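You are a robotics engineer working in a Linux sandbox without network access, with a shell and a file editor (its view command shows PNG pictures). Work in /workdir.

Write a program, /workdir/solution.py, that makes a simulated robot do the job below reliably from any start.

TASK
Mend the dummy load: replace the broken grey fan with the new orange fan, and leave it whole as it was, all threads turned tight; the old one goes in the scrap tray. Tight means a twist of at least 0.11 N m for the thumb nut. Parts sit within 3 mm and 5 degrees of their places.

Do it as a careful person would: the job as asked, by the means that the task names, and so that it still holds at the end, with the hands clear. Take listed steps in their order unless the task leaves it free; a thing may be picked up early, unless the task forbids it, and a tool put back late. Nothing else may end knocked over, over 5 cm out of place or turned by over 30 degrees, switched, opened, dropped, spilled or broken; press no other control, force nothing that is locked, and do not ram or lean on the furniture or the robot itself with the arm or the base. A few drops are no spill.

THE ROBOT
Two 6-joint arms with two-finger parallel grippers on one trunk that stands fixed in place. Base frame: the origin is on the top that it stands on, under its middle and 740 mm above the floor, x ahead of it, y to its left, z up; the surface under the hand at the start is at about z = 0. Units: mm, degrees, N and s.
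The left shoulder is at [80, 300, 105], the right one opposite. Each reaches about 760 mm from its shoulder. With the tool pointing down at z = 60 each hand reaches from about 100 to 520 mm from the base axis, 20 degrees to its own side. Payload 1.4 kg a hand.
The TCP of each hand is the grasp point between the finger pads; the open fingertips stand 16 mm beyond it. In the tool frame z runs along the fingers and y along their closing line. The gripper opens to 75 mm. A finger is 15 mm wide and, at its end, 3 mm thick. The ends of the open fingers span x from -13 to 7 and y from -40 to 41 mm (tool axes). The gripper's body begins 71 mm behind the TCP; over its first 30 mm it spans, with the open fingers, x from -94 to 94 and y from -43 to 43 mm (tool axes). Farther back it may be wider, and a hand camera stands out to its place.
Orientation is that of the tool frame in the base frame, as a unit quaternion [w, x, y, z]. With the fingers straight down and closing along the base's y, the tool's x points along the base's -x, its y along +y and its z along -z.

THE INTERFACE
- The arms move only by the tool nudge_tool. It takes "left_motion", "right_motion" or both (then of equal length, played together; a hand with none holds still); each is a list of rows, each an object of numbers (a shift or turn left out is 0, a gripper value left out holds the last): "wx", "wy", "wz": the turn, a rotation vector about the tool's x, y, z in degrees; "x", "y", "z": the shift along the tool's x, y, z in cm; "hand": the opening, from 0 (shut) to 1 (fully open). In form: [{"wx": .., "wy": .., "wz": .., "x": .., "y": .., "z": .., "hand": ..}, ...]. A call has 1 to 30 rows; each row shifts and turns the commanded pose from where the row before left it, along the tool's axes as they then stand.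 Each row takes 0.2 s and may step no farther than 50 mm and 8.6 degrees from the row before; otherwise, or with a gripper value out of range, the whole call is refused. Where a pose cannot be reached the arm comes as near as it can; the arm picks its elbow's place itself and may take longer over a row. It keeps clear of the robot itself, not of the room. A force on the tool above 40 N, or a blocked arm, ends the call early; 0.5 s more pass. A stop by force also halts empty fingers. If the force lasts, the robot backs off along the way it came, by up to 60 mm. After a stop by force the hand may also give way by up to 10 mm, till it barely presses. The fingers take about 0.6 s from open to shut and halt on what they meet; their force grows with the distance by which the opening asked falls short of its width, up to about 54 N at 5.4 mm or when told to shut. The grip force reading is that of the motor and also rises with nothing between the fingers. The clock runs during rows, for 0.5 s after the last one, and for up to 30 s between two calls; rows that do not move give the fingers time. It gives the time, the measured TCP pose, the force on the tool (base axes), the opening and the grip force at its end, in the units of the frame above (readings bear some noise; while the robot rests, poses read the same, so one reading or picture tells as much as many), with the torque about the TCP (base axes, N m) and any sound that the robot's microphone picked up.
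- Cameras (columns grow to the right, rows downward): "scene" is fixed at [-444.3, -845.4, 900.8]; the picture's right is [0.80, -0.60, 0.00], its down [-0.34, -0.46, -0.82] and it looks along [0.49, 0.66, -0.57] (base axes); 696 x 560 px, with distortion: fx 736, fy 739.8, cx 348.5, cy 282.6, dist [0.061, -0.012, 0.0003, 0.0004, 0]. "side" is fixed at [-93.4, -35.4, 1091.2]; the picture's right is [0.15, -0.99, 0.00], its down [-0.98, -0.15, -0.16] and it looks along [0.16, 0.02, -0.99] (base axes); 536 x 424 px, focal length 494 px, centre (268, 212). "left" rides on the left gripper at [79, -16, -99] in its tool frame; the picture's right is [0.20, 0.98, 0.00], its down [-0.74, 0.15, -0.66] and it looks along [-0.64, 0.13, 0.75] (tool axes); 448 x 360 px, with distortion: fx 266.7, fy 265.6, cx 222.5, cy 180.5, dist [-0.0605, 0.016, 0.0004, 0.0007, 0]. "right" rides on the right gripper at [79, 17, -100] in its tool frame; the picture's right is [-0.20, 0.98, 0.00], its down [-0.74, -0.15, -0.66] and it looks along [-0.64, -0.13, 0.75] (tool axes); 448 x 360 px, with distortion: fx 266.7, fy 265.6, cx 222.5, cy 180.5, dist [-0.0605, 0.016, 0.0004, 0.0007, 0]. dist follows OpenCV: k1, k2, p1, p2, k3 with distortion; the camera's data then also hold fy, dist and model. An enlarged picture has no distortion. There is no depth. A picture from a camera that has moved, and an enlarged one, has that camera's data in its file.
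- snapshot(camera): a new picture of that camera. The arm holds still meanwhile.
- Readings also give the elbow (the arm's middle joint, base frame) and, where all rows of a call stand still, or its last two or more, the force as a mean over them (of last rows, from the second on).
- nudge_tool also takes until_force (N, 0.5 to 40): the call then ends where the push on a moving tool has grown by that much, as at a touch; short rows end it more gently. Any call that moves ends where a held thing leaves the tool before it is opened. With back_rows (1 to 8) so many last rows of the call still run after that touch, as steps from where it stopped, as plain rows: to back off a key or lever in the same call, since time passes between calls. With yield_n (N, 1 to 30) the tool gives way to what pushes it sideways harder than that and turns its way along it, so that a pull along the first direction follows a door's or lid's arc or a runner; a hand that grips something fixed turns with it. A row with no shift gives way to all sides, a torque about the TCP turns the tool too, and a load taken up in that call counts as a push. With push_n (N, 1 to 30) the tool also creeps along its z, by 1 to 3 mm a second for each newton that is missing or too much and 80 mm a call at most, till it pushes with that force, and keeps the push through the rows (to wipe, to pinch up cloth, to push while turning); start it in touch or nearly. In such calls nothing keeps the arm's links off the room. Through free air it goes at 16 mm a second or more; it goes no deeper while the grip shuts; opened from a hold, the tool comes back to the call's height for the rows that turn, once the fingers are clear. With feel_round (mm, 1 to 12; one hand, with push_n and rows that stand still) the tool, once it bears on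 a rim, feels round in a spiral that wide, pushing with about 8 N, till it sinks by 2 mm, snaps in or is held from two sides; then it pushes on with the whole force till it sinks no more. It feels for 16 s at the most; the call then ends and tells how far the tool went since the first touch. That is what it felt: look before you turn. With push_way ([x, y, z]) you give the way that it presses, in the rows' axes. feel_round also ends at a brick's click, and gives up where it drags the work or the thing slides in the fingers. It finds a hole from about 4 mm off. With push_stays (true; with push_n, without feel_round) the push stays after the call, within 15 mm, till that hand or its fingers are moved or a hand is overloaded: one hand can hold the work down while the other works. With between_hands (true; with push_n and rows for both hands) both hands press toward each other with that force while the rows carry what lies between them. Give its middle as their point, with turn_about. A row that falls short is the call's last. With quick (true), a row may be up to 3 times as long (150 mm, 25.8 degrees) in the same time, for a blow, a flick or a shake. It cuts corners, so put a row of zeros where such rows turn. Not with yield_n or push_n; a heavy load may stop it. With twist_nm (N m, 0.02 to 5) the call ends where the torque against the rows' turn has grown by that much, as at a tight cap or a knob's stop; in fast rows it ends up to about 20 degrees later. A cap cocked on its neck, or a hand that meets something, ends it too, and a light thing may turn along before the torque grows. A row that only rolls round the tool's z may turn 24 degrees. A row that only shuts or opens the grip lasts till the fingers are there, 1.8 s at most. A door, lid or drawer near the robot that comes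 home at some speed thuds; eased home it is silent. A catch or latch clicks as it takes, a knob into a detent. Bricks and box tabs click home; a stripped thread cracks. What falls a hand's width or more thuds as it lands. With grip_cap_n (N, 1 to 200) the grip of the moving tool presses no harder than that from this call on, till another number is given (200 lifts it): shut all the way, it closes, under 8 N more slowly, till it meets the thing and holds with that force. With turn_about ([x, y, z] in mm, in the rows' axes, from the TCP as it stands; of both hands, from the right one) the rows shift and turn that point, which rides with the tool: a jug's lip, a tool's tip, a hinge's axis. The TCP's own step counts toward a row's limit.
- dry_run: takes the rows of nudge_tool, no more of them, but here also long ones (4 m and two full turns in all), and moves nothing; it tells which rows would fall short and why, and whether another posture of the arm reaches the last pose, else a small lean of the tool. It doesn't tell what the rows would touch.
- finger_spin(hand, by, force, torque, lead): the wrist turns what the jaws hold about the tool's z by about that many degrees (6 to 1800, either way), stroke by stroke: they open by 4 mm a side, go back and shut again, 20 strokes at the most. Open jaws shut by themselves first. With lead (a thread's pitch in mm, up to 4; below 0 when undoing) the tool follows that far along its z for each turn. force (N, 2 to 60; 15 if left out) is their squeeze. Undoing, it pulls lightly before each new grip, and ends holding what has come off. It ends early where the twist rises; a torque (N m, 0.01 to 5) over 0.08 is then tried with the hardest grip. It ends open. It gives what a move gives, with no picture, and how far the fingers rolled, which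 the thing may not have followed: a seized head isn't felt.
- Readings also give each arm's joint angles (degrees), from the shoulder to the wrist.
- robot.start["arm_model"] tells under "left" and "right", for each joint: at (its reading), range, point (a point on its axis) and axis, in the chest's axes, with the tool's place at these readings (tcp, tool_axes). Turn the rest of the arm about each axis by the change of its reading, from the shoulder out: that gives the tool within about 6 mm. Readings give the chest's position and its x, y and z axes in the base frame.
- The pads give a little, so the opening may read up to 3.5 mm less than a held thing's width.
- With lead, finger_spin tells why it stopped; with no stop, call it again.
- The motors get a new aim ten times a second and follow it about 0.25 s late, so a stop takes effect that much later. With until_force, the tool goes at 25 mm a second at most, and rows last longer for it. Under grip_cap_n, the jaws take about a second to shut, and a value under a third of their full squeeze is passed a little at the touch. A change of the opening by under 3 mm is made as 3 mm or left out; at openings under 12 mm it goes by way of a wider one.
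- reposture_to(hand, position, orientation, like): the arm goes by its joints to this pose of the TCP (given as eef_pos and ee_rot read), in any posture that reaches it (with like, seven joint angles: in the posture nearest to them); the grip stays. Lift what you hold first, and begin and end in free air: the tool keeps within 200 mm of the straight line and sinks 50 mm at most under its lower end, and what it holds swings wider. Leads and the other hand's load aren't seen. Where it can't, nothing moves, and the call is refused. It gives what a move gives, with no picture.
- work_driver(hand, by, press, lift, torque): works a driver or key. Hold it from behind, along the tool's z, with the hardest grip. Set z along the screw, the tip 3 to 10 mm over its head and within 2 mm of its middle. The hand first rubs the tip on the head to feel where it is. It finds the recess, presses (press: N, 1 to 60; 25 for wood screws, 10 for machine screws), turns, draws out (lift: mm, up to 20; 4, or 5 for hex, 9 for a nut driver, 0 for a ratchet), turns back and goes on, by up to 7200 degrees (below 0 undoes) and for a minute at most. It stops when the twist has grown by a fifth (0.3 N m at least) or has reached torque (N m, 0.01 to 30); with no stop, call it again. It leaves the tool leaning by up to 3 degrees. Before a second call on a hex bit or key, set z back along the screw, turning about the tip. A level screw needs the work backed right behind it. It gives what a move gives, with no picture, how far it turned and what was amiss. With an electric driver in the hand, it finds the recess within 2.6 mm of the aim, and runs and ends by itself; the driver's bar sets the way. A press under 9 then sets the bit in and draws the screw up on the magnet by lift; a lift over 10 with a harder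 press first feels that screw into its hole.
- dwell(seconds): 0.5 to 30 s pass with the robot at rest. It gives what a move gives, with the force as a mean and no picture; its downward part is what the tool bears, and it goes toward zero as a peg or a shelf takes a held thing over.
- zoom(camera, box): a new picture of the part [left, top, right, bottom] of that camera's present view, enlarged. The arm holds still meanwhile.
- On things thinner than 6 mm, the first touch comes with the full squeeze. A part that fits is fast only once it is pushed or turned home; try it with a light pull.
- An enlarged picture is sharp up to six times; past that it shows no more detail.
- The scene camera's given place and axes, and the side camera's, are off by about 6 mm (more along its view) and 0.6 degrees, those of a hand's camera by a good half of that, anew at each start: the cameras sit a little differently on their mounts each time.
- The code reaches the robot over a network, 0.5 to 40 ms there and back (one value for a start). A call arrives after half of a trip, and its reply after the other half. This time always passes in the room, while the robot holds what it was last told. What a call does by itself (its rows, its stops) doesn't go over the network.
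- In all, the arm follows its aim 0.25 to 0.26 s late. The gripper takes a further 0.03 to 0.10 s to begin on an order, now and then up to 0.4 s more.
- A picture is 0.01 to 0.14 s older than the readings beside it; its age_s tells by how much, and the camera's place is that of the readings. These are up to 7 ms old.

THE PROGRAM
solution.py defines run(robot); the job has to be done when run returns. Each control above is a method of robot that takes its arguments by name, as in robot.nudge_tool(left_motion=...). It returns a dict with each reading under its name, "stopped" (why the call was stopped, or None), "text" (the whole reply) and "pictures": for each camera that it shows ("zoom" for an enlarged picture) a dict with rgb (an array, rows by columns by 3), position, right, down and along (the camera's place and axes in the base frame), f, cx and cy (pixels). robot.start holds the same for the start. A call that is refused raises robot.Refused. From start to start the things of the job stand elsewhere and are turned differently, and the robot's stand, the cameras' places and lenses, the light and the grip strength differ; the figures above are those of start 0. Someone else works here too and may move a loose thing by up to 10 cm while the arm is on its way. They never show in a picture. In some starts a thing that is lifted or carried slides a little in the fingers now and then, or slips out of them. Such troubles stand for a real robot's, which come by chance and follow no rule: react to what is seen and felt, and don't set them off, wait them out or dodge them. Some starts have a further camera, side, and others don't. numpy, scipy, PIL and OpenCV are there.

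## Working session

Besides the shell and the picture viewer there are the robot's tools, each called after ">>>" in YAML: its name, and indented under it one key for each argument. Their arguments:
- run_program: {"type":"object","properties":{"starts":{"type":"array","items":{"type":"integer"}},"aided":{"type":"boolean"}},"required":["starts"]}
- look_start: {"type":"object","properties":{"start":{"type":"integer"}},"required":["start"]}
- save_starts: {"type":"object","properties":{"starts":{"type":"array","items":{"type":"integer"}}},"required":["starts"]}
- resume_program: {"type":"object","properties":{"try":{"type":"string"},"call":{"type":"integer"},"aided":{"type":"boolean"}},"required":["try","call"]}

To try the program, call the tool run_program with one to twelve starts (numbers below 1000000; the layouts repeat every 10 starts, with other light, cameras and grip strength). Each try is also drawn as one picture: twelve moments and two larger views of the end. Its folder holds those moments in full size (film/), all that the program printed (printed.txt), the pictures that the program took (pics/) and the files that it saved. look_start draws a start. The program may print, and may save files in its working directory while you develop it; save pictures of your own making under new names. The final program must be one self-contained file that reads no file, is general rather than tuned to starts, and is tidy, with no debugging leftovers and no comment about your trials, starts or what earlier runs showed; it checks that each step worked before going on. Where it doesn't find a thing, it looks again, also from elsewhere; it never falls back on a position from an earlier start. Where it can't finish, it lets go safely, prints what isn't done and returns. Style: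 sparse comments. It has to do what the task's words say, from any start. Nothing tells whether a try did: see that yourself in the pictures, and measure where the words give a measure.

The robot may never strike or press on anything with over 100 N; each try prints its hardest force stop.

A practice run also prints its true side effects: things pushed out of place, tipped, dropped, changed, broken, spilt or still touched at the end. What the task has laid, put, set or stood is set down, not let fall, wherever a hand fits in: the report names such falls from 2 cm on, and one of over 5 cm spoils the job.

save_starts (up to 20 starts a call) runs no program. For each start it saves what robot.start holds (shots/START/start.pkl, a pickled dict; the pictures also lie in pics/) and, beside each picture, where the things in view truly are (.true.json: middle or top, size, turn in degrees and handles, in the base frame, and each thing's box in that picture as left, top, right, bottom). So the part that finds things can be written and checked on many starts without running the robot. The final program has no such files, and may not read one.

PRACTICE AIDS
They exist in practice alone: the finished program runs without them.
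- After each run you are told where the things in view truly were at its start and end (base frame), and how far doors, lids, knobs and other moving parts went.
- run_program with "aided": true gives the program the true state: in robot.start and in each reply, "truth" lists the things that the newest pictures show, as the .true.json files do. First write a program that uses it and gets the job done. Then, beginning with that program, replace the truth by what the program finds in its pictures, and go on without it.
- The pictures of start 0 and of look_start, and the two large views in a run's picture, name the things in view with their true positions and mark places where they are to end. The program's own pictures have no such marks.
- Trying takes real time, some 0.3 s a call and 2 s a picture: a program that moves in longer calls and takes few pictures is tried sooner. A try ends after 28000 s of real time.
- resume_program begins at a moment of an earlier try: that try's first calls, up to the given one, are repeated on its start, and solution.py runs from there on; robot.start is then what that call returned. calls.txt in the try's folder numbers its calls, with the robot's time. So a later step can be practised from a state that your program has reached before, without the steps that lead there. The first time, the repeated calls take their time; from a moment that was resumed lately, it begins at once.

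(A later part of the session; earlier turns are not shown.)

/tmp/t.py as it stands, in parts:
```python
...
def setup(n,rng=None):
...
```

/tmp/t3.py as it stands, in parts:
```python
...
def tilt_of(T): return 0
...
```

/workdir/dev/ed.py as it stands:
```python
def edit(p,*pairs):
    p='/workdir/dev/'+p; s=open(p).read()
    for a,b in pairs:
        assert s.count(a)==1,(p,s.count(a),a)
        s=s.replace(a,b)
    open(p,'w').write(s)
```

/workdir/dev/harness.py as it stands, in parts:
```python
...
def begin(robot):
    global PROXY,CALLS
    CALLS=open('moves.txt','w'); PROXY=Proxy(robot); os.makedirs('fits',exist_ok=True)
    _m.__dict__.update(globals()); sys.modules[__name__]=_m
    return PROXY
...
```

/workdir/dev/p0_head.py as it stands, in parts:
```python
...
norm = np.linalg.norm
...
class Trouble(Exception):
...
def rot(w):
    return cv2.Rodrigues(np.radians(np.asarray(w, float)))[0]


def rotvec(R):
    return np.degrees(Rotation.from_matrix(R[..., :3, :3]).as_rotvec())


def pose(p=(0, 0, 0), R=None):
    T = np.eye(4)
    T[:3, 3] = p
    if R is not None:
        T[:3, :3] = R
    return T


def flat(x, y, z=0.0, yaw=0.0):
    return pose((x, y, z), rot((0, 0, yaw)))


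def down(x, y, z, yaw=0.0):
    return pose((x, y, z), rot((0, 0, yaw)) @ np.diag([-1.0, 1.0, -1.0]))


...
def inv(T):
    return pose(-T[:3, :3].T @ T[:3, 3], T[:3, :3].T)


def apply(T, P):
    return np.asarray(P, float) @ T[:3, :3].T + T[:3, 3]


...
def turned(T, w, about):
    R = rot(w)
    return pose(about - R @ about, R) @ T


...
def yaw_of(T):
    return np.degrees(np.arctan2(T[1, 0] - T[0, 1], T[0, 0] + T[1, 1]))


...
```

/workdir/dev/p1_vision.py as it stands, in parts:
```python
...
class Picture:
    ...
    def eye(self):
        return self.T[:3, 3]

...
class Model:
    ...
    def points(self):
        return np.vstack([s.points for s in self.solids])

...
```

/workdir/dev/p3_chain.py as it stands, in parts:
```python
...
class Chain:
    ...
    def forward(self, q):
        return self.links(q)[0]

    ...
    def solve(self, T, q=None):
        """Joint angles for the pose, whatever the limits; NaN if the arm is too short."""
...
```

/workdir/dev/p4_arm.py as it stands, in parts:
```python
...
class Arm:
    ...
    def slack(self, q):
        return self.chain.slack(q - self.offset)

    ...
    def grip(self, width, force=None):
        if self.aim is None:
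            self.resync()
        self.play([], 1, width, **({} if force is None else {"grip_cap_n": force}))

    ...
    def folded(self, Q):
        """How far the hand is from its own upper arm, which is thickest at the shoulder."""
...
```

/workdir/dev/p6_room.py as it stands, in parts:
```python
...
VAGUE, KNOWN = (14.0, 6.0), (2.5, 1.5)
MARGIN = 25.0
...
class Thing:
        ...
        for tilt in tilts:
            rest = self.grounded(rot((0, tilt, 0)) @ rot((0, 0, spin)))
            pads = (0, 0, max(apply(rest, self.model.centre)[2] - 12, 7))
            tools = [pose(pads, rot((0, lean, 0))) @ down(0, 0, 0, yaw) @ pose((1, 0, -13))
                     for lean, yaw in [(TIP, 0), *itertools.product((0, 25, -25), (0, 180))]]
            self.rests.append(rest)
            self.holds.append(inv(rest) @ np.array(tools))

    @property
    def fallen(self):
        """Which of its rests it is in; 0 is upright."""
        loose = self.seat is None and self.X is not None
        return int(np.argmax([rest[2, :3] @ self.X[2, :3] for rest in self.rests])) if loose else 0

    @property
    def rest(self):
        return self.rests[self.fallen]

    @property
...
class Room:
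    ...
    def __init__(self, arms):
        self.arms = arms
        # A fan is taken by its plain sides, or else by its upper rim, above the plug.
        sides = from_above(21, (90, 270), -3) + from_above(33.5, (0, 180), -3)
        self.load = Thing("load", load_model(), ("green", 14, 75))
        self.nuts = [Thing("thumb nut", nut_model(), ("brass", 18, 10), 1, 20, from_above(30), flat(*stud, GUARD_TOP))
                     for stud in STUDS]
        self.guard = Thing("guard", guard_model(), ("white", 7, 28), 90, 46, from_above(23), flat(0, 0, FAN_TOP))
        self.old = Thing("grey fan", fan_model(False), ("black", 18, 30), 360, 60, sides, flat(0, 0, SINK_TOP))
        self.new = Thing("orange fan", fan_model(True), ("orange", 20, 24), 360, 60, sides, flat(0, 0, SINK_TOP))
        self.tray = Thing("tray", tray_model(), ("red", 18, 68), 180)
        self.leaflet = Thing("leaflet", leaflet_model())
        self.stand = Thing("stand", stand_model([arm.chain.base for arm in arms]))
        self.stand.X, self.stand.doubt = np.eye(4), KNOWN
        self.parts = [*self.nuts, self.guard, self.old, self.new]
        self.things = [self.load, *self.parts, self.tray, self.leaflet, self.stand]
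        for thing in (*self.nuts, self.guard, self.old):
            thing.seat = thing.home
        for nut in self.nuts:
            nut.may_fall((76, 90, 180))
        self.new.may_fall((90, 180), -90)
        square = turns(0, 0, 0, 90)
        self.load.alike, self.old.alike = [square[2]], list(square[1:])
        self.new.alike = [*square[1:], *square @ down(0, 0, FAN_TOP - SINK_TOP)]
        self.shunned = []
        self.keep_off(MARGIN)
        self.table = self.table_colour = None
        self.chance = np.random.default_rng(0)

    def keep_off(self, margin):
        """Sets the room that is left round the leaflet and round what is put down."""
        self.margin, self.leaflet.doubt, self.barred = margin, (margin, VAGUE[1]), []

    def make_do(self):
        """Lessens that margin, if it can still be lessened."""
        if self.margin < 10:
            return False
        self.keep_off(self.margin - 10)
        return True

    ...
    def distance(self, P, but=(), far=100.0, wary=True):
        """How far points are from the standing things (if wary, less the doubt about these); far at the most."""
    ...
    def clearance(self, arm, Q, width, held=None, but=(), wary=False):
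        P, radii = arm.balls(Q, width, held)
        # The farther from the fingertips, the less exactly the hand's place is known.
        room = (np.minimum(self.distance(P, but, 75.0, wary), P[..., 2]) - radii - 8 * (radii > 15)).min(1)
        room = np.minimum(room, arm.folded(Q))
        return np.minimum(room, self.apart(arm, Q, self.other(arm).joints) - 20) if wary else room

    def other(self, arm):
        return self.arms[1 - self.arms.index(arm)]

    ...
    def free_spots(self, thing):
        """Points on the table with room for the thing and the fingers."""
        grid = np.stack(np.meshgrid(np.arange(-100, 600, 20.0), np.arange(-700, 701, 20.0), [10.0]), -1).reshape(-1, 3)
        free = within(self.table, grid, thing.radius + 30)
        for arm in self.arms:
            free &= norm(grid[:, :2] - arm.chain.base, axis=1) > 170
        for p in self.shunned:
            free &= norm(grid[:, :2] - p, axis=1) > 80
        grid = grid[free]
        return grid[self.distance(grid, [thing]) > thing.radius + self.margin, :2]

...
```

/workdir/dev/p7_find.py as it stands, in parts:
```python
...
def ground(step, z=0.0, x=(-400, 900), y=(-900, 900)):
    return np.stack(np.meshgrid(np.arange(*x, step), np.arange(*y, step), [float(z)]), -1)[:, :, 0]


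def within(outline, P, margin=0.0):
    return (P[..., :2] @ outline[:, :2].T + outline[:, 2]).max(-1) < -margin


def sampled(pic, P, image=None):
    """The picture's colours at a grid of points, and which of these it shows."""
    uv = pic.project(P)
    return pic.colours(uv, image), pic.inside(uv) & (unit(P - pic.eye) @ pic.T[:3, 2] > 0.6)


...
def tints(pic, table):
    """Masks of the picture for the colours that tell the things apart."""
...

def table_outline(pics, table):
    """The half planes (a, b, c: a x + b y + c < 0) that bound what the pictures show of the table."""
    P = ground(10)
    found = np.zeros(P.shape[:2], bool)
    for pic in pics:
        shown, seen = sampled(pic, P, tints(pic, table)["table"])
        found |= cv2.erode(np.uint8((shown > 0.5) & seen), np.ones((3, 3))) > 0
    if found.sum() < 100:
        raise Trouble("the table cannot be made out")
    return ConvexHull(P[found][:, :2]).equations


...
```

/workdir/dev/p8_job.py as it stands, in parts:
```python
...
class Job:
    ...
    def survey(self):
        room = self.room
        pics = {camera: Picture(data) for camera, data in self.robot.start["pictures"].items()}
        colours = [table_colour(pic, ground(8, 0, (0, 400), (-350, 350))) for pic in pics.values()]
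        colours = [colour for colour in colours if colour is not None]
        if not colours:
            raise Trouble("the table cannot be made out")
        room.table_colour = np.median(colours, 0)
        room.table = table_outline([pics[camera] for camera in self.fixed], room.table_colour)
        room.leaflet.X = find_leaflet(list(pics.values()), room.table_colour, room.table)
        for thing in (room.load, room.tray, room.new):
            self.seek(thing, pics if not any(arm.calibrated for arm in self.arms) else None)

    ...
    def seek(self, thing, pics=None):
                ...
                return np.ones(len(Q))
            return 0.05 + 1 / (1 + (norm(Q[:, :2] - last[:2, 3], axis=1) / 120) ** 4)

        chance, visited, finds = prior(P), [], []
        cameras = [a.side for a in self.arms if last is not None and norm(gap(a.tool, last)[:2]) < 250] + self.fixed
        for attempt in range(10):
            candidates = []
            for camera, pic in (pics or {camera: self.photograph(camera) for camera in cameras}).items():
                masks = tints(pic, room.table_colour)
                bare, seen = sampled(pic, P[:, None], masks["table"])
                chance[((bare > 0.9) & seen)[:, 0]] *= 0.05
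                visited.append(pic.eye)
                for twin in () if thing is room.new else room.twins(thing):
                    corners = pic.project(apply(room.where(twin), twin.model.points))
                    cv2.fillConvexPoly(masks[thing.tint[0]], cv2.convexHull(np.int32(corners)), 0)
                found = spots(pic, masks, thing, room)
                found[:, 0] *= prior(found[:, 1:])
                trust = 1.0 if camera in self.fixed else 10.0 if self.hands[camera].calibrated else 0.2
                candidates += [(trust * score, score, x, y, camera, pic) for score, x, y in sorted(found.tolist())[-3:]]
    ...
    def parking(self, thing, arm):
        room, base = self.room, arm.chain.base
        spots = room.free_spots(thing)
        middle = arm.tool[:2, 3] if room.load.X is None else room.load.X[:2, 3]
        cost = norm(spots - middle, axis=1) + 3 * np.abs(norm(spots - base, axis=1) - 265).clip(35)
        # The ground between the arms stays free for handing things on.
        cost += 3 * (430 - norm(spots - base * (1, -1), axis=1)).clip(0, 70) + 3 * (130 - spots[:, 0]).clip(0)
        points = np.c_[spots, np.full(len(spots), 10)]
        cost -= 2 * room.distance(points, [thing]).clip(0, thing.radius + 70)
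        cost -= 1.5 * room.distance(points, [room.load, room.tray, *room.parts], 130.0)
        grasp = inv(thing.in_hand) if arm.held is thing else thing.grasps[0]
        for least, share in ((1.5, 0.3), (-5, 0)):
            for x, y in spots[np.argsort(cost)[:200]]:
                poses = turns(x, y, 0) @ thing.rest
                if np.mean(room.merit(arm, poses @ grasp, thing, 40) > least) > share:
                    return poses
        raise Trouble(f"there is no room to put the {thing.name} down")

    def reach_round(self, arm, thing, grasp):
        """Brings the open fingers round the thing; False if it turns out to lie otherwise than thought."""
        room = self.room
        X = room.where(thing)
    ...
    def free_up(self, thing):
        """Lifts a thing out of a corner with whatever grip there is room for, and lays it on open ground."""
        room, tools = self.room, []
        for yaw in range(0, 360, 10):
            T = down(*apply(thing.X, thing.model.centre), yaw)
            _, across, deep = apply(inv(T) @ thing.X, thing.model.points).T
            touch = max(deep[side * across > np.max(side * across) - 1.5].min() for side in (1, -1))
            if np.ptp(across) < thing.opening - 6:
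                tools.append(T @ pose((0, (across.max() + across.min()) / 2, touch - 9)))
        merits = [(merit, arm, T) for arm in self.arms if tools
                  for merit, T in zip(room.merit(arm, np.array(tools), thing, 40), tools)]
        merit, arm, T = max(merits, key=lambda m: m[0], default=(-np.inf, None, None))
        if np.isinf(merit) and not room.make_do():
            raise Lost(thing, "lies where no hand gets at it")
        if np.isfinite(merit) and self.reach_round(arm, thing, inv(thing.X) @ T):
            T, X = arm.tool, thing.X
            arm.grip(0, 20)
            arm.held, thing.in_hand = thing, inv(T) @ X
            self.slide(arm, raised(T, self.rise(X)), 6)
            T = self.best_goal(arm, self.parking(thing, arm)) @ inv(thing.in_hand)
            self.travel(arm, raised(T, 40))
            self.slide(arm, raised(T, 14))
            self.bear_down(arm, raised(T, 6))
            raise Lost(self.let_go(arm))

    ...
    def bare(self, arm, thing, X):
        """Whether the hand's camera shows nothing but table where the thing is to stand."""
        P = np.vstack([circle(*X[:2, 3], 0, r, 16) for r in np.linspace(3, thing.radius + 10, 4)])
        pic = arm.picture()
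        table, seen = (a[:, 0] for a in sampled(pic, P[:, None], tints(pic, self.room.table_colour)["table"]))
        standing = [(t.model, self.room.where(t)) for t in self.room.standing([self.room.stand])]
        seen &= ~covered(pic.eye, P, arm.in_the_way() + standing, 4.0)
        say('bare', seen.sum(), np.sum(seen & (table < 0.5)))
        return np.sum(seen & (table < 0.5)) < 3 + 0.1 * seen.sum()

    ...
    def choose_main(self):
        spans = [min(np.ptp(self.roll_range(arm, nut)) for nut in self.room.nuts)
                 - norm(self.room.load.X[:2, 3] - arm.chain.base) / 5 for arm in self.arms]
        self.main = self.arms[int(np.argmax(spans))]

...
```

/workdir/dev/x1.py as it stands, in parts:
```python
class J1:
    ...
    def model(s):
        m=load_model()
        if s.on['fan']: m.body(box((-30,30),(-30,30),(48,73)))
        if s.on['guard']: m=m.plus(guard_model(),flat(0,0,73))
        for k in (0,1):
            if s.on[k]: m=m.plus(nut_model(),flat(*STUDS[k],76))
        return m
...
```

```bash
cd /workdir; for d in runs/*; do ls $d/pics 2>/dev/null | grep -q side || echo -n "$(basename $d) "; done; echo; ls runs | wc -l; ls runs/046_start90/pics | head; sed -n 1,103p dev/p0_head.py; cat dev/harness.py; cat dev/x15.py
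```

```text
009_start1 010_start1 011_start1 012_start1 013_start1 
159
000_left.json
000_left.png
000_right.json
000_right.png
000_scene.json
000_scene.png
000_side.json
000_side.png
001_zoom.json
001_zoom.png
"""Replaces the fan of the dummy load.

The fixed cameras tell roughly where things are. Every grasp and every fit is then guided by the hand's
camera: edge models of the parts are fitted to its pictures, which gives their poses relative to the fingers.
Lengths are in mm, angles in degrees, poses are 4x4 matrices in the base frame.
"""
import itertools

import cv2
import numpy as np
from scipy.spatial import ConvexHull
from scipy.spatial.transform import Rotation

norm = np.linalg.norm
UP = np.array([0.0, 0.0, 1.0])


class Trouble(Exception):
    pass


class NoWay(Trouble):
    pass


class Lost(Trouble):
    def __init__(self, thing, why="is not where it was"):
        super().__init__(f"the {thing.name} {why}")
        self.thing = thing


# ---------------------------------------------------------------- geometry

def rot(w):
    return cv2.Rodrigues(np.radians(np.asarray(w, float)))[0]


def rotvec(R):
    return np.degrees(Rotation.from_matrix(R[..., :3, :3]).as_rotvec())


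def pose(p=(0, 0, 0), R=None):
    T = np.eye(4)
    T[:3, 3] = p
    if R is not None:
        T[:3, :3] = R
    return T


def flat(x, y, z=0.0, yaw=0.0):
    return pose((x, y, z), rot((0, 0, yaw)))


def down(x, y, z, yaw=0.0):
    return pose((x, y, z), rot((0, 0, yaw)) @ np.diag([-1.0, 1.0, -1.0]))


def turns(x, y, z, step=30):
    return np.array([flat(x, y, z, a) for a in range(0, 360, step)])


def inv(T):
    return pose(-T[:3, :3].T @ T[:3, 3], T[:3, :3].T)


def apply(T, P):
    return np.asarray(P, float) @ T[:3, :3].T + T[:3, 3]


def shifted(T, d):
    return pose(d) @ T


def raised(T, z):
    return shifted(T, (0, 0, z))


def turned(T, w, about):
    R = rot(w)
    return pose(about - R @ about, R) @ T


def gap(A, B):
    """Shift and turn that lead from pose A to pose B."""
    return np.concatenate([B[..., :3, 3] - A[..., :3, 3], rotvec(B[..., :3, :3] @ A[..., :3, :3].swapaxes(-1, -2))], -1)


def yaw_of(T):
    return np.degrees(np.arctan2(T[1, 0] - T[0, 1], T[0, 0] + T[1, 1]))


def wrap(a, period=360.0):
    return (a + period / 2) % period - period / 2


def unit(v):
    return v / np.maximum(norm(v, axis=-1, keepdims=True), 1e-9)


def nearest_rotation(M):
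    u, _, v = np.linalg.svd(M)
    return u @ v


# ======== development harness ========
import os, types, sys, pickle, time, json, traceback
np.set_printoptions(precision=2,suppress=True,linewidth=220)
_m=types.ModuleType(__name__); 
class Proxy:
    """Counts and logs the calls."""
    def __init__(s,robot): s._r=robot; s.start=robot.start; s.Refused=robot.Refused; s.n=0; s.h='left'; s.truth=robot.start.get('truth'); s.t=0
    def __reduce__(s): return (_proxy,())
    def __getattr__(s,name):
        def f(**k):
            s.n+=1
            o=getattr(s._r,name)(**k)
            if 'truth' in o: s.truth=o['truth']
            s.t=o.get('time_s',s.t)
            if name not in('zoom','snapshot','dry_run'):
                h=s.h=k.get('hand') or ('left' if 'left_motion' in k else 'right' if 'right_motion' in k else s.h)
                extra={a:b for a,b in o.items() if not a.startswith(('left_','right_','chest','left j','right j')) and a not in('text','truth','pictures','time_s','stops so far') and not a.startswith('stopped ') and b}
                opts={a:b for a,b in k.items() if not a.endswith('_motion') and a not in('hand','position','orientation','like')}
                CALLS.write(f"#{s.n} t={s.t:.1f} {name} {h} rows={len(k.get(h+'_motion',[]))} {opts} p={o[h+'_eef_pos']} q={o[h+'_joint angles']} F={o[h+'_wrist_force']} M={o[h+'_moment']} w={o[h+'_gripper_width']} g={o[h+'_grip_force']} {extra}\n"); CALLS.flush()
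                if extra and 'torque grew' not in str(extra): print(f"   #{s.n} {name} {opts} w={o[h+'_gripper_width']} {str(list(extra.values())[0])[:110]}")
            return o
        return f
def _proxy(): return PROXY
def tilt_of(T): return np.degrees(np.arccos(np.clip(T[2,2],-1,1)))
def begin(robot):
    global PROXY,CALLS
    CALLS=open('moves.txt','w'); PROXY=Proxy(robot); os.makedirs('fits',exist_ok=True)
    _m.__dict__.update(globals()); sys.modules[__name__]=_m
    return PROXY
def checkpoint(job,name):
    pickle.dump((job,PROXY.n),open(f'cp_{name}.pkl','wb')); print(f'[{name} #{PROXY.n} t={PROXY.t:.0f}]',end=' ')
def restore(path):
    job,PROXY.n=pickle.load(open(path,'rb')); return job
def overlay(pic,items,z=2):
    im=cv2.resize(np.clip(pic.rgb,0,255).astype(np.uint8)[:,:,::-1],None,fx=z,fy=z,interpolation=cv2.INTER_CUBIC).copy()
    for model,X,others in items:
        E,uv,n=in_picture(pic,model.edges(X,pic.eye,others),X)
        if not len(E): continue
        off,clear=find_edges(pic,E,uv,n,2)
        for p,o,c in zip(uv,off,clear):
            q=((p+.5)*z-.5)*16
            cv2.circle(im,(int(q[0]),int(q[1])),14,(0,255,255) if (abs(o)<1 and c>.3) else (255,0,255),-1,cv2.LINE_AA,4)
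    return im
_match=Eyes.match; NFIT=[0]
def match_logged(self,pics,model,guess,spread,others,least=0.55):
    t=time.process_time(); f=_match(self,pics,model,guess,spread,others,least); NFIT[0]+=1
    who=sys._getframe(1).f_code.co_name; name=f'fits/{PROXY.n:04d}_{NFIT[0]:03d}_{who}'
    CALLS.write(f"    fit {name} share={f.share:.2f} n={f.count} d={gap(guess@pose(model.centre),f.X@pose(model.centre))} sd={np.sqrt(np.diag(f.cov))} cpu={time.process_time()-t:.1f}\n")
    cv2.imwrite(name+'.jpg',overlay(pics[0],[(model,f.X,others)]))
    pickle.dump(dict(pics=[dict(rgb=p.rgb.astype(np.uint8),T=p.T,f=p.f,c=p.c,dist=p.dist) for p in pics],guess=guess,spread=spread,X=f.X,share=f.share,tool=others[0][1] if others else None,others=[o[1] for o in others]),open(name+'.pkl','wb'))
    return f
Eyes.match=match_logged
def true_pose(o,name,k=0):
    t=[t for t in o if t['name']==name and 'centre' in t][k]
    X=flat(*t['centre'][:2],t['foot_top_z'][0],t['yaw'])
    return X@flat(0,3.5) if name in('new orange fan','broken grey fan') else X
QUIET=('crept','grip','identify','nut','pull','alike','hover','at 5','aligned','lowered','down','started','pushed','mounted','twist','bare','done','survey')
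def say(*a):
    print(f'#{PROXY.n}',*(a[:2] if a[0] in('TROUBLE','tight') else a)) if a[0] not in QUIET else 0; CALLS.write('  '+' '.join(str(x) for x in a)+'\n')
def brief():
    return ' '.join(f"{t['name'].split()[-2][:3]}{[int(v) for v in t['centre']]}y{t['yaw']:.0f}t{t['tilt']}".replace(' ','') for t in PROXY.truth or [] if 'centre' in t and t['name'] not in('fan leaflet',))
def truth_survey(j,robot):
    r=j.room; rng=np.random.default_rng(1)
    for t,name in((r.load,'dummy load'),(r.new,'new orange fan'),(r.tray,'scrap tray'),(r.leaflet,'fan leaflet')):
        if any(x['name']==name for x in robot.truth): t.X=true_pose(robot.truth,name)@flat(*rng.normal(0,5,2),0,rng.normal(0,2))
    r.table=table_outline([Picture(robot.start['pictures']['scene'])],r.load.X[:2,3])
    j.eyes.move_anchor(r.load.X,VAGUE); j.choose_main()
_tip=Job.tip_up
def tip_up(s,t):
    _tip(s,t); print(f'#{PROXY.n} tipped k{t.fallen}',[(x['centre'],x['tilt']) for x in PROXY.truth if x['name']=='thumb nut' and 'centre' in x])
Job.tip_up=tip_up
def run(robot):
    W=time.time(); robot=begin(robot); print(brief())
    j=restore('/workdir/runs/041_start82/cp_7.pkl')
    for a in j.arms: a.note(robot.start); a.aim=None
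    steps=Job.steps; Job.steps=lambda s:steps(s)[8:]
    j.do(); print(f'wall {time.time()-W:.0f} cpu {time.process_time():.0f}')
```

```bash
cd /workdir; cat > /tmp/e1.py <<'EOF'
import sys; sys.path.insert(0,'/workdir/dev')
from ed import edit
edit('p7_find.py',('''def table_outline(pics, table):
    """The half planes (a, b, c: a x + b y + c < 0) that bound what the pictures show of the table."""
    P = ground(10)
    found = np.zeros(P.shape[:2], bool)
    for pic in pics:
        shown, seen = sampled(pic, P, tints(pic, table)["table"])
        found |= cv2.erode(np.uint8((shown > 0.5) & seen), np.ones((3, 3))) > 0
    if found.sum() < 100:
        raise Trouble("the table cannot be made out")
    return ConvexHull(P[found][:, :2]).equations
''','''def table_points(pic, mask, doubt):
    """Points where the picture surely shows the table, though its camera may be off by that many degrees."""
    P, size = ground(10), 2 * int(pic.f[0] * np.radians(doubt)) + 1
    shown, seen = sampled(pic, P, cv2.erode(mask, cv2.getStructuringElement(cv2.MORPH_ELLIPSE, (size, size))))
    found = (shown > 0.5) & seen & (norm(P - pic.eye, axis=-1) < 2.8 * pic.eye[2])
    return P[cv2.erode(np.uint8(found), np.ones((3, 3))) > 0][:, :2]
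'''))
edit('p6_room.py',('''        self.table = self.table_colour = None
''','''        self.table = self.table_colour = None
        self.corners = np.zeros((0, 2))
'''),('''    def keep_off(self, margin):
''','''    def widen(self, points):
        """Adds points to the table, whose outline is kept as half planes (a, b, c: a x + b y + c < 0)."""
        hull = ConvexHull(np.vstack([self.corners, points]))
        self.corners, self.table = hull.points[hull.vertices], hull.equations

    def keep_off(self, margin):
'''),('within(self.table, grid, thing.radius + 30)','within(self.table, grid, thing.radius + 5 + self.margin)'))
edit('p8_job.py',('''        room.table = table_outline([pics[camera] for camera in self.fixed], room.table_colour)
''','''        room.widen(np.vstack([table_points(pic, tints(pic, room.table_colour)["table"], 4 * (camera in self.hands))
                              for camera, pic in pics.items()]))
'''),('''                masks = tints(pic, room.table_colour)
                bare, seen''','''                masks = tints(pic, room.table_colour)
                room.widen(table_points(pic, masks["table"], 4 * (camera in self.hands)))
                bare, seen'''),
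('''        table, seen = (a[:, 0] for a in sampled(pic, P[:, None], tints(pic, self.room.table_colour)["table"]))
''','''        mask = tints(pic, self.room.table_colour)["table"]
        self.room.widen(table_points(pic, mask, 4))
        table, seen = (a[:, 0] for a in sampled(pic, P[:, None], mask))
'''),
('''                    return poses
        raise Trouble(f"there is no room''','''                    return poses
        if room.make_do():
            return self.parking(thing, arm)
        if arm is self.main and arm.held is not thing:
            return self.parking(thing, room.other(arm))
        raise Trouble(f"there is no room'''))
open('/workdir/dev/util.py','a').write('''
def table_outline(pics,col):
    return ConvexHull(np.vstack([table_points(p,tints(p,col)['table'],4*(p.eye[2]<400)) for p in pics])).equations
''')
EOF
python3 /tmp/e1.py; grep -n "table_outline" dev/plan*.py dev/mvlib.py
cat > dev/x16.py <<'EOF'
def run(robot):
    robot=begin(robot); j=Job(robot); arm=j.hands['right']; rng=np.random.default_rng(0); n=0; out=[]
    A=arm.read
    while n<90:
        r,z,lean,roll,side=rng.uniform((85,18,0,-100,-20),(150,60,55,100,20))
        T=down(60+r,-300,z,0); T=turned(T@pose(R=rot((0,0,roll))),(side,lean,0),T[:3,3])
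        q=arm.chain.solve(T)
        if arm.slack(q)<4: continue
        f=arm.folded(q[None])[0]
        if not -30<f<12: continue
        n+=1
        rows=[];B=A
        for U in (T@pose((0,0,-1))+np.outer([110,0,40,0],[0,0,0,1]),T):
            d,w=(U[:3,3]-B[:3,3])@B[:3,:3],rotvec(inv(B)@U); rows.append(dict(zip(('x','y','z','wx','wy','wz'),np.r_[d/10,w].tolist()))); B=U
        o=robot.dry_run(right_motion=rows)
        out.append((round(f),int(r),int(z),int(lean),int(roll),o['text'][:170].replace('\n',' ')))
    for o in sorted(out): print(*o)
EOF
dev/build dev/x16.py
```

```text
dev/plan.py:75:    r.table=table_outline([Picture(st['pictures'][k]) for k in('scene','side')],np.array([70.,110,110]))
dev/plan_mv.py:75:    r.table=table_outline([Picture(st['pictures'][k]) for k in('scene','side')],np.array([70.,110,110]))
dev/plan_tip.py:75:    r.table=table_outline([Picture(st['pictures'][k]) for k in('scene','side')],np.array([70.,110,110]))
dev/planlib.py:75:    r.table=table_outline([Picture(st['pictures'][k]) for k in('scene','side')],np.array([70.,110,110]))
dev/mvlib.py:72:    r.table=table_outline([Picture(st['pictures'][k]) for k in('scene','side')],np.array([70.,110,110]))
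```

>>> run_program:
  starts: [0]
  aided: true

```text
start 0: the program ran to its end; ended at 2 s after 90 calls; force stops 0; side effects: none; picture: runs/048_start0/film.png
truly, at the start (base frame, mm): dummy load middle [172.0, 105.0, 41.0], turned -97.0 degrees; new orange fan middle [28.0, -119.0, 13.0], turned 65.0 degrees; white fan guard middle [172.0, 105.0, 81.0], turned -97.0 degrees; thumb nut middle [151.0, 133.0, 88.0], turned -97.0 degrees; thumb nut middle [194.0, 77.0, 88.0], turned -97.0 degrees; broken grey fan middle [169.0, 106.0, 61.0], turned -97.0 degrees; scrap tray top [209.0, 352.0, 4.0], turned -61.0 degrees; scrap tray middle [209.0, 352.0, 14.0], turned -61.0 degrees; fan leaflet middle [460.0, 53.0, 133.0], turned -82.0 degrees
truly, at the end (base frame, mm): dummy load middle [172.0, 105.0, 41.0], turned -97.0 degrees; new orange fan middle [28.0, -119.0, 13.0], turned 65.0 degrees; white fan guard middle [172.0, 105.0, 81.0], turned -97.0 degrees; thumb nut middle [151.0, 133.0, 88.0], turned -97.0 degrees; thumb nut middle [194.0, 77.0, 88.0], turned -97.0 degrees; broken grey fan middle [169.0, 106.0, 61.0], turned -97.0 degrees; scrap tray top [209.0, 352.0, 4.0], turned -61.0 degrees; scrap tray middle [209.0, 352.0, 14.0], turned -61.0 degrees; fan leaflet middle [460.0, 53.0, 133.0], turned -82.0 degrees
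rt by 103.0 mm and 63.0 degrees; another posture of the arm reaches the last p
6 116 27 44 84 right hand would fall short: row 1, 2 (row 1: joint 4 at its end (1 is at the shoulder); short by 78.0 mm and 60.0 degrees; another posture of the arm reaches the last po
6 149 52 6 69 every row is in reach
7 95 34 50 12 right hand would fall short: row 1, 2 (row 1: joint 4 at its end (1 is at the shoulder); short by 112.0 mm and 41.0 degrees; another posture of the arm reaches the last p
7 105 48 49 -31 right hand would fall short: row 1, 2 (row 1: joint 4 at its end (1 is at the shoulder); short by 105.0 mm and 49.0 degrees; another posture of the arm reaches the last p
7 148 33 4 31 every row is in reach
8 123 22 36 -98 right hand would fall short: row 1, 2 (row 1: joint 4 at its end (1 is at the shoulder); short by 82.0 mm and 72.0 degrees; another posture of the arm reaches the last po
8 140 28 7 34 every row is in reach
9 116 25 53 79 right hand would fall short: row 1, 2 (row 1: joint 4 at its end (1 is at the shoulder); short by 105.0 mm and 80.0 degrees; another posture of the arm reaches the last p
9 129 34 7 44 every row is in reach
10 86 23 36 29 right hand would fall short: row 1 (row 1: joint 4 at its end (1 is at the shoulder); short by 23.0 mm and 8.0 degrees; another posture of the arm reaches the last pose)
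10 111 43 38 17 right hand would fall short: row 1, 2 (row 1: joint 4 at its end (1 is at the shoulder); short by 87.0 mm and 30.0 degrees; another posture of the arm reaches the last po
10 122 26 44 -2 right hand would fall short: row 1, 2 (row 1: joint 4 at its end (1 is at the shoulder); short by 88.0 mm and 36.0 degrees; another posture of the arm reaches the last po
11 107 30 30 22 every row is in reach
11 111 55 47 6 right hand would fall short: row 1, 2 (row 1: joint 4 at its end (1 is at the shoulder); short by 96.0 mm and 40.0 degrees; another posture of the arm reaches the last po
11 124 19 39 -96 right hand would fall short: row 1, 2 (row 1: joint 4 at its end (1 is at the shoulder); short by 59.0 mm and 52.0 degrees; another posture of the arm reaches the last po
11 131 47 37 68 right hand would fall short: row 1, 2 (row 1: joint 4 at its end (1 is at the shoulder); short by 74.0 mm and 56.0 degrees; another posture of the arm reaches the last po
12 119 27 42 -65 right hand would fall short: row 1, 2 (row 1: joint 4 at its end (1 is at the shoulder); short by 79.0 mm and 52.0 degrees; another posture of the arm reaches the last po
```

```bash
cd /workdir; cat > dev/x16.py <<'EOF'
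def run(robot):
    robot=begin(robot); j=Job(robot); arm=j.hands['right']; rng=np.random.default_rng(0); n=0; out=[]
    A=arm.read
    while n<200:
        r,z,lean,roll,side=rng.uniform((85,18,0,-100,-20),(150,60,55,100,20))
        T=down(60+r,-300,z,0); T=turned(T@pose(R=rot((0,0,roll))),(side,lean,0),T[:3,3])
        q=arm.chain.solve(T)
        if arm.slack(q)<4: continue
        f=arm.folded(q[None])[0]
        if not -35<f<12: continue
        n+=1
        rows=[];B=arm.chain.forward(arm.q)
        for U in arm.chain.forward(np.array([arm.q+(q-arm.q)*k for k in (.15,.3,.45,.6,.7,.8,.9,.95,1)])):
            d,w=(U[:3,3]-B[:3,3])@B[:3,:3],rotvec(inv(B)@U); rows.append(dict(zip(('x','y','z','wx','wy','wz'),np.r_[d/10,w].tolist()))); B=U
        o=robot.dry_run(right_motion=rows)
        out.append((round(f),int(r),int(z),int(lean),int(roll),o['text'].replace('right hand would fall short:','').replace('\n',' ')[:120]))
    open('dry.txt','w').write('\n'.join(' '.join(map(str,o)) for o in sorted(out)))
EOF
dev/build dev/x16.py
```

```text
(no output)
```

>>> run_program:
  starts: [0]
  aided: true

```text
start 0: the program ran to its end; ended at 4 s after 200 calls; force stops 0; side effects: none; picture: runs/049_start0/film.png
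truly, at the start (base frame, mm): dummy load middle [172.0, 105.0, 41.0], turned -97.0 degrees; new orange fan middle [28.0, -119.0, 13.0], turned 65.0 degrees; white fan guard middle [172.0, 105.0, 81.0], turned -97.0 degrees; thumb nut middle [151.0, 133.0, 88.0], turned -97.0 degrees; thumb nut middle [194.0, 77.0, 88.0], turned -97.0 degrees; broken grey fan middle [169.0, 106.0, 61.0], turned -97.0 degrees; scrap tray top [209.0, 352.0, 4.0], turned -61.0 degrees; scrap tray middle [209.0, 352.0, 14.0], turned -61.0 degrees; fan leaflet middle [460.0, 53.0, 133.0], turned -82.0 degrees
truly, at the end (base frame, mm): dummy load middle [172.0, 105.0, 41.0], turned -97.0 degrees; new orange fan middle [28.0, -119.0, 13.0], turned 65.0 degrees; white fan guard middle [172.0, 105.0, 81.0], turned -97.0 degrees; thumb nut middle [151.0, 133.0, 88.0], turned -97.0 degrees; thumb nut middle [194.0, 77.0, 88.0], turned -97.0 degrees; broken grey fan middle [169.0, 106.0, 61.0], turned -97.0 degrees; scrap tray top [209.0, 352.0, 4.0], turned -61.0 degrees; scrap tray middle [209.0, 352.0, 14.0], turned -61.0 degrees; fan leaflet middle [460.0, 53.0, 133.0], turned -82.0 degrees
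```

```bash
cd /workdir; f=$(ls -d runs/*_start0 | tail -1); awk '{b=int(($1+40)/5)*5-40; n[b]++; if ($0 ~ /every row/) ok[b]++} END {for (b in n) print b, ok[b]+0, n[b]}' $f/dry.txt | sort -n; grep -v "every row" $f/dry.txt | tail -25 | cut -c1-130
```

```text
-35 0 5
-30 2 10
-25 8 15
-20 18 22
-15 25 27
-10 29 29
-5 31 31
0 24 24
5 25 25
10 12 12
-34 93 18 22 -13  row 8, 9 (row 8: the arm would meet the robot's body; short by 14.0 mm and 1.0 degrees; no clear posture reaches
-34 102 57 1 -63  row 9 (row 9: the arm would meet the robot's body; short by 12.0 mm and 3.0 degrees; no clear posture reaches th
-32 90 21 32 -99  row 9 (row 9: the arm would meet the robot's body; short by 5.0 mm and 2.0 degrees; no clear posture reaches the
-31 103 46 15 68  row 9 (row 9: the arm would meet the robot's body; short by 8.0 mm and 2.0 degrees; no clear posture reaches the
-30 96 34 3 45  row 9 (row 9: the arm would meet the robot's body; short by 9.0 mm and 2.0 degrees; no clear posture reaches the l
-29 92 19 19 67  row 9 (row 9: the arm would meet the robot's body; short by 10.0 mm and 2.0 degrees; no clear posture reaches the
-29 106 42 11 -8  row 8, 9 (row 8: the arm would meet the robot's body; short by 8.0 mm and 1.0 degrees; no clear posture reaches 
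-28 102 49 23 96  row 9 (row 9: the arm would meet the robot's body; short by 3.0 mm and 1.0 degrees; no clear posture reaches the
-28 109 37 11 -28  row 8, 9 (row 8: the arm would meet the robot's body; short by 7.0 mm and 1.0 degrees; no clear posture reaches
-28 109 47 12 -71  row 9 (row 9: the arm would meet the robot's body; short by 5.0 mm and 1.0 degrees; no clear posture reaches th
-27 85 52 27 -12  row 9 (row 9: the arm would meet the robot's body; short by 11.0 mm and 1.0 degrees; no clear posture reaches th
-27 118 57 3 68  row 9 (row 9: the arm would meet the robot's body; short by 4.0 mm and 1.0 degrees; no clear posture reaches the 
-25 89 33 17 14  row 9 (row 9: the arm would meet the robot's body; short by 15.0 mm and 1.0 degrees; no clear posture reaches the
-25 126 29 2 -96  row 9 (row 9: the arm would meet the robot's body; short by 8.0 mm and 3.0 degrees; no clear posture reaches the
-24 85 55 18 23  row 9 (row 9: the arm would meet the robot's body; short by 6.0 mm and 1.0 degrees; no clear posture reaches the 
-24 124 58 3 0  row 9 (row 9: the arm would meet the robot's body; short by 13.0 mm and 0.0 degrees; no clear posture reaches the 
-22 101 54 9 -3  row 9 (row 9: the arm would meet the robot's body; short by 14.0 mm and 1.0 degrees; no clear posture reaches the
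-22 145 35 6 -16  row 9 (row 9: the arm would meet the robot's body; short by 6.0 mm and 0.0 degrees; no clear posture reaches the
-21 97 57 10 12  row 9 (row 9: the arm would meet the robot's body; short by 8.0 mm and 0.0 degrees; no clear posture reaches the 
-20 103 51 10 -24  row 8, 9 (row 8: the arm would meet the robot's body; short by 4.0 mm and 0.0 degrees; no clear posture reaches
-17 106 29 26 -18  row 9 (row 9: the arm would meet the robot's body; short by 4.0 mm and 0.0 degrees; no clear posture reaches th
-16 122 51 3 -36  row 9 (row 9: the arm would meet the robot's body; short by 12.0 mm and 2.0 degrees; no clear posture reaches th
-16 134 41 9 -22  row 9 (row 9: the arm would meet the robot's body; short by 4.0 mm and 0.0 degrees; no clear posture reaches the
-15 110 21 26 -14  row 9 (row 9: the arm would meet the robot's body; short by 4.0 mm and 0.0 degrees; no clear posture reaches th
-13 108 33 13 -41  row 9 (row 9: the arm would meet the robot's body; short by 4.0 mm and 1.0 degrees; no clear posture reaches th
```

```bash
cd /workdir; cat > /tmp/e2.py <<'EOF'
import sys; sys.path.insert(0,'/workdir/dev')
from ed import edit
edit('p8_job.py',('''        room, tools = self.room, []
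        for yaw in range(0, 360, 10):
            T = down(*apply(thing.X, thing.model.centre), yaw)
            _, across, deep = apply(inv(T) @ thing.X, thing.model.points).T
            touch = max(deep[side * across > np.max(side * across) - 1.5].min() for side in (1, -1))
            if np.ptp(across) < thing.opening - 6:
                tools.append(T @ pose((0, (across.max() + across.min()) / 2, touch - 9)))
        merits = [(merit, arm, T) for arm in self.arms if tools
                  for merit, T in zip(room.merit(arm, np.array(tools), thing, 40), tools)]
''','''        room, holds = self.room, list(thing.any_holds())
        merits = [(merit + worth, arm, T) for arm in self.arms if holds
                  for merit, (T, worth) in zip(room.merit(arm, np.array([T for T, _ in holds]), thing, 40), holds)]
'''),('''            arm.grip(0, 20)
            arm.held, thing.in_hand = thing, inv(T) @ X''','''            arm.grip(0, 30)
            arm.held, thing.in_hand = thing, inv(T) @ X'''))
edit('p6_room.py',('''    @property
    def fallen(self):
''','''    def any_holds(self):
        """Tool poses that grip it somehow as it lies, each with its worth: deep in the middle is best."""
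        for yaw in yaw_of(self.X) + np.arange(0, 360, 10):
            T = down(*apply(self.X, self.model.centre), yaw)
            along, across, deep = apply(inv(T) @ self.X, self.model.points).T
            if np.ptp(across) < self.opening - 6:
                sides = [side * across > np.max(side * across) - 1.5 for side in (1, -1)]
                top, middle = max(deep[s].min() for s in sides), (across.max() + across.min()) / 2
                ends = [end * max(min(np.max(end * along[s]) for s in sides) - 9, 0) for end in (1, -1)]
                for shift, depth, lean in itertools.product({0, *ends}, (4, 10), range(-45, 46, 15)):
                    pads = T @ pose((shift, middle, top + depth), rot((0, lean, 0)))
                    yield pads @ pose((0, 0, -13)), depth / 8 - abs(shift) / 20

    @property
    def fallen(self):
'''),('''        room = np.minimum(room, arm.folded(Q))
''','''        room = np.minimum(room, arm.folded(Q) + (MARGIN - self.margin) / 2)
'''))
EOF
python3 /tmp/e2.py
sed -i "s/r.table=table_outline(\[Picture(st\['pictures'\]\[k\]) for k in('scene','side')\]/r.table=table_outline([Picture(p) for p in st['pictures'].values()]/" dev/plan.py dev/plan_mv.py dev/plan_tip.py dev/planlib.py dev/mvlib.py
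cat > dev/t96b.py <<'EOF'
j=setup(96); r=j.room; j.choose_main(); rng=np.random.default_rng(0); t=r.new; t.doubt=KNOWN
cases=[((156,-279),21)]
while len(cases)<40:
    b,d=np.radians(rng.uniform(-70,70)),rng.uniform(80,135); xy=(round(60+d*np.cos(b)),round(-300+d*np.sin(b))); yaw=round(rng.uniform(0,360))
    P=apply(flat(*xy,0,yaw),np.array(list(itertools.product(*np.linspace(t.lattice[0],t.lattice[-1],8).T))))
    if r.distance(P,[t],wary=False).min()>-3: cases.append((xy,yaw))
for xy,yaw in sorted(cases,key=lambda c:norm(np.array(c[0])-(60,-300))):
    t.X=flat(*xy,0,yaw); out=[]
    for margin in (25,5):
        r.keep_off(margin)
        std=j.merits(t,t.X[None]).max()
        H=list(t.any_holds()); T=np.array([h[0] for h in H]); w=np.array([h[1] for h in H])
        for arm in j.arms[1:]:
            for rise in (40,15):
                m=r.merit(arm,T,t,rise)+w; i=m.argmax()
                out.append('%5.1f'%m[i]+(' l%2.0f w%4.1f'%(180-tilt_of(T[i]),w[i]) if np.isfinite(m[i]) else ' '*10))
        out.append('std %5.1f |'%std)
    print(xy,yaw,'r%.0f'%norm(np.array(xy)-(60,-300)),*out)
EOF
cat dev/planlib.py dev/t96b.py > /tmp/t.py; dev/mk /tmp/t.py
```

```text
(145, -295) 353 r85  -inf            -inf           std  -inf |  -inf            -inf           std  -inf |
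(148, -321) 33 r90  -2.3 l30 w 0.2  -2.0 l30 w 0.2 std  -inf |  -2.2 l15 w 0.2  -2.0 l30 w 0.2 std  -inf |
(149, -283) 189 r91  -inf            -inf           std  -inf |  -inf            -inf           std  -inf |
(153, -286) 87 r94  -inf            -inf           std  -inf |  -3.3 l30 w 0.2  -2.9 l30 w 0.2 std  -inf |
(150, -269) 15 r95  -inf            -inf           std  -inf |  -inf            -inf           std  -inf |
(149, -265) 253 r96  -3.4 l30 w-0.6  -1.5 l30 w 1.2 std  -inf |  -1.4 l30 w 1.2  -1.1 l30 w 1.2 std  -inf |
(155, -281) 242 r97  -2.4 l30 w 0.2  -1.3 l30 w 1.2 std  -inf |  -1.3 l30 w 1.2  -1.0 l30 w 1.2 std  -inf |
(156, -279) 21 r98  -inf            -inf           std  -inf |  -inf            -5.5 l45 w 0.2 std  -inf |
(156, -277) 141 r99  -6.5 l45 w 0.2  -5.9 l45 w 0.2 std  -inf |  -2.9 l30 w 0.5  -2.0 l30 w 0.5 std  -inf |
(157, -272) 359 r101  -inf            -inf           std  -inf |  -3.1 l30 w 0.5  -2.7 l30 w 0.5 std  -5.4 |
(151, -255) 49 r102  -inf            -2.7 l30 w 0.2 std  -inf |  -2.3 l30 w 0.2  -2.1 l30 w 0.2 std  -inf |
(156, -338) 348 r103  -inf            -inf           std  -inf |  -inf            -inf           std  -inf |
(151, -349) 10 r103  -inf            -inf           std  -inf |  -inf            -inf           std  -inf |
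(164, -290) 335 r104  -2.9 l30 w 0.5  -2.6 l30 w 0.5 std  -inf |  -2.2 l30 w 0.5  -1.9 l30 w 0.5 std  -3.6 |
(147, -236) 334 r108  -inf            -inf           std  -inf |  -inf            -2.4 l30 w 0.5 std  -inf |
(153, -244) 112 r109  -2.7 l30 w 0.2  -2.3 l30 w 0.2 std  -inf |  -2.3 l30 w 0.2  -1.9 l30 w 0.2 std  -inf |
(169, -301) 283 r109  -inf            -inf           std  -inf |  -3.5 l30 w 1.2  -3.1 l30 w 1.2 std  -inf |
(141, -224) 104 r111  -1.5 l30 w 1.2  -1.1 l30 w 1.2 std  -inf |  -1.4 l15 w 0.2  -1.1 l30 w 1.2 std  -3.8 |
(165, -338) 116 r112  -1.2 l30 w 0.5  -0.9 l30 w 0.5 std  -inf |  -0.8 l15 w 0.5  -0.8 l15 w 0.5 std  -4.3 |
(158, -355) 199 r112  -1.1 l15 w 0.2  -0.8 l30 w 0.2 std  -inf |  -1.1 l15 w 0.2  -0.8 l30 w 0.2 std  -4.9 |
(171, -279) 346 r113  -2.9 l30 w 0.2  -2.7 l30 w 0.2 std  -3.7 |  -2.1 l15 w 0.2  -2.0 l30 w 0.5 std  -3.4 |
(172, -321) 358 r114  -inf            -inf           std  -inf |  -3.7 l30 w 0.5  -3.3 l30 w 0.5 std  -inf |
(145, -381) 70 r117  -2.2 l30 w 0.2  -1.8 l30 w 0.2 std  -inf |  -2.2 l30 w 0.2  -1.8 l30 w 0.2 std  -inf |
(169, -252) 60 r119   0.6 l15 w 0.2   0.6 l15 w 0.2 std  -inf |   0.6 l15 w 0.2   0.6 l15 w 0.2 std  -2.3 |
(176, -269) 196 r120  -inf            -5.3 l45 w 0.2 std  -inf |  -2.8 l30 w 0.5  -2.4 l30 w 0.5 std  -4.9 |
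(178, -325) 256 r121  -inf            -inf           std  -inf |  -1.4 l15 w 0.2  -1.4 l15 w 0.2 std  -4.2 |
(182, -326) 226 r125   0.2 l15 w 1.2   0.4 l30 w 1.2 std  -2.0 |   0.3 l15 w 1.2   0.5 l30 w 1.2 std  -2.0 |
(183, -271) 52 r126   1.1 l15 w 0.2   1.1 l15 w 0.2 std  -1.9 |   1.1 l15 w 0.2   1.1 l15 w 0.2 std  -1.7 |
(149, -391) 195 r127  -0.4 l30 w 0.2   0.0 l30 w 0.2 std  -inf |  -0.4 l30 w 0.2   0.0 l30 w 0.2 std  -3.4 |
(163, -376) 21 r128  -0.3 l15 w 0.2   0.1 l30 w 0.2 std  -2.6 |  -0.3 l15 w 0.2   0.1 l30 w 0.2 std  -2.6 |
(189, -304) 336 r129  -0.4 l15 w 0.2  -0.4 l15 w 0.2 std  -3.3 |  -0.4 l15 w 0.2  -0.2 l15 w 1.2 std  -2.6 |
(186, -333) 202 r130   1.4 l15 w 0.2   1.4 l15 w 0.2 std  -1.6 |   1.4 l15 w 0.2   1.4 l15 w 0.2 std  -1.6 |
(187, -329) 16 r130   0.7 l15 w 0.2   0.7 l15 w 0.2 std  -2.9 |   0.7 l15 w 0.2   0.7 l15 w 0.2 std  -2.2 |
(164, -221) 46 r131  -2.3 l30 w 0.2  -2.1 l30 w 0.2 std  -inf |  -1.1 l15 w 0.2  -1.1 l15 w 0.2 std  -4.5 |
(157, -212) 96 r131   0.5 l15 w 1.2   0.5 l15 w 1.2 std  -2.1 |   0.5 l15 w 1.2   0.5 l15 w 1.2 std  -2.1 |
(158, -388) 131 r132  -1.5 l30 w 0.5  -1.1 l30 w 0.5 std  -3.9 |  -1.2 l15 w 0.2  -1.1 l30 w 0.5 std  -3.9 |
(191, -319) 180 r132  -2.0 l30 w 0.2  -1.9 l30 w 0.2 std  -inf |  -1.3 l15 w 0.2  -1.3 l15 w 0.2 std  -4.3 |
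(147, -401) 320 r133  -1.9 l30 w 0.5  -1.5 l30 w 0.5 std  -inf |  -1.9 l30 w 0.5  -1.5 l30 w 0.5 std  -4.2 |
(144, -196) 345 r134  -1.8 l30 w 0.5  -1.0 l15 w 1.2 std  -inf |  -1.0 l15 w 1.2  -1.0 l15 w 1.2 std  -3.7 |
(194, -304) 279 r134  -2.3 l15 w-0.6  -2.3 l15 w-0.6 std  -inf |  -1.2 l15 w 0.2  -1.2 l15 w 0.2 std  -3.7 |
```

```bash
cd /workdir; cat > /tmp/e3.py <<'EOF'
import sys; sys.path.insert(0,'/workdir/dev')
from ed import edit
edit('p6_room.py',('range(-45, 46, 15)):','range(-48, 49, 8)):'))
EOF
python3 /tmp/e3.py; sed -i 's/for rise in (40,15)/for rise in (40,24)/' dev/t96b.py
cat dev/planlib.py dev/t96b.py > /tmp/t.py; time dev/mk /tmp/t.py | head -26
```

```text
(145, -295) 353 r85  -inf            -inf           std  -inf |  -6.3 l40 w 0.5  -6.1 l40 w 0.5 std  -inf |
(148, -321) 33 r90  -2.4 l24 w 0.2  -2.0 l24 w 0.2 std  -inf |  -2.2 l24 w 0.2  -2.0 l24 w 0.2 std  -inf |
(149, -283) 189 r91  -inf            -inf           std  -inf |  -5.6 l40 w 0.5  -5.4 l40 w 0.5 std  -inf |
(153, -286) 87 r94  -inf            -inf           std  -inf |  -2.4 l24 w 0.2  -2.1 l24 w 0.2 std  -inf |
(150, -269) 15 r95  -inf            -inf           std  -inf |  -5.3 l40 w 0.5  -5.0 l40 w 0.5 std  -inf |
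(149, -265) 253 r96  -1.9 l24 w 0.2  -1.7 l24 w 0.2 std  -inf |  -1.5 l16 w 0.2  -1.0 l24 w 1.2 std  -inf |
(155, -281) 242 r97  -1.7 l24 w 0.2  -1.5 l24 w 0.2 std  -inf |  -1.3 l24 w 1.2  -0.8 l24 w 1.2 std  -inf |
(156, -279) 21 r98  -inf            -inf           std  -inf |  -5.5 l40 w 0.5  -5.2 l40 w 0.5 std  -inf |
(156, -277) 141 r99  -5.9 l40 w 0.2  -3.9 l40 w 0.5 std  -inf |  -2.8 l32 w 0.5  -2.1 l32 w 0.5 std  -inf |
(157, -272) 359 r101  -inf            -inf           std  -inf |  -3.4 l32 w 0.5  -3.2 l32 w 0.5 std  -5.4 |
(151, -255) 49 r102  -inf            -3.2 l32 w 0.2 std  -inf |  -2.5 l32 w 0.2  -1.8 l24 w 0.2 std  -inf |
(156, -338) 348 r103  -inf            -inf           std  -inf |  -4.7 l32 w 0.5  -4.5 l32 w 0.5 std  -inf |
(151, -349) 10 r103  -inf            -6.5 l48 w-0.5 std  -inf |  -4.6 l32 w 0.5  -4.3 l32 w 0.5 std  -inf |
(164, -290) 335 r104  -3.1 l32 w 0.5  -2.9 l32 w 0.5 std  -inf |  -2.1 l24 w 0.5  -1.9 l24 w 0.5 std  -3.6 |
(147, -236) 334 r108  -inf            -inf           std  -inf |  -4.0 l40 w 0.5  -2.7 l32 w 0.5 std  -inf |
(153, -244) 112 r109  -1.7 l24 w 0.2  -1.5 l24 w 0.2 std  -inf |  -1.7 l24 w 0.2  -1.5 l24 w 0.2 std  -inf |
(169, -301) 283 r109  -inf            -inf           std  -inf |  -2.5 l24 w 0.2  -2.3 l24 w 0.2 std  -inf |
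(141, -224) 104 r111  -1.2 l24 w 1.2  -0.9 l24 w 1.2 std  -inf |  -1.2 l24 w 1.2  -0.9 l24 w 1.2 std  -3.8 |
(165, -338) 116 r112  -0.9 l24 w 0.5  -0.8 l24 w 0.5 std  -inf |  -0.8 l16 w 0.5  -0.8 l16 w 0.5 std  -4.3 |
(158, -355) 199 r112  -1.0 l24 w 0.2  -0.8 l24 w 0.2 std  -inf |  -1.0 l24 w 0.2  -0.8 l24 w 0.2 std  -4.9 |
(171, -279) 346 r113  -2.8 l24 w 0.2  -2.7 l24 w 0.2 std  -3.7 |  -1.8 l24 w 0.5  -1.6 l24 w 0.5 std  -3.4 |
(172, -321) 358 r114  -inf            -inf           std  -inf |  -inf            -inf           std  -inf |
(145, -381) 70 r117  -1.7 l24 w 0.2  -1.5 l24 w 0.2 std  -inf |  -1.7 l24 w 0.2  -1.5 l24 w 0.2 std  -inf |
(169, -252) 60 r119   0.6 l16 w 0.2   0.6 l16 w 0.2 std  -inf |   0.6 l16 w 0.2   0.6 l16 w 0.2 std  -2.3 |
(176, -269) 196 r120  -inf            -inf           std  -inf |  -2.1 l24 w 0.5  -1.9 l24 w 0.5 std  -4.9 |
(178, -325) 256 r121  -3.1 l16 w-0.5  -3.0 l16 w-0.5 std  -inf |  -1.3 l16 w 0.2  -1.1 l24 w 1.2 std  -4.2 |
real	0m7.768s
user	0m8.057s
sys	0m0.093s
```

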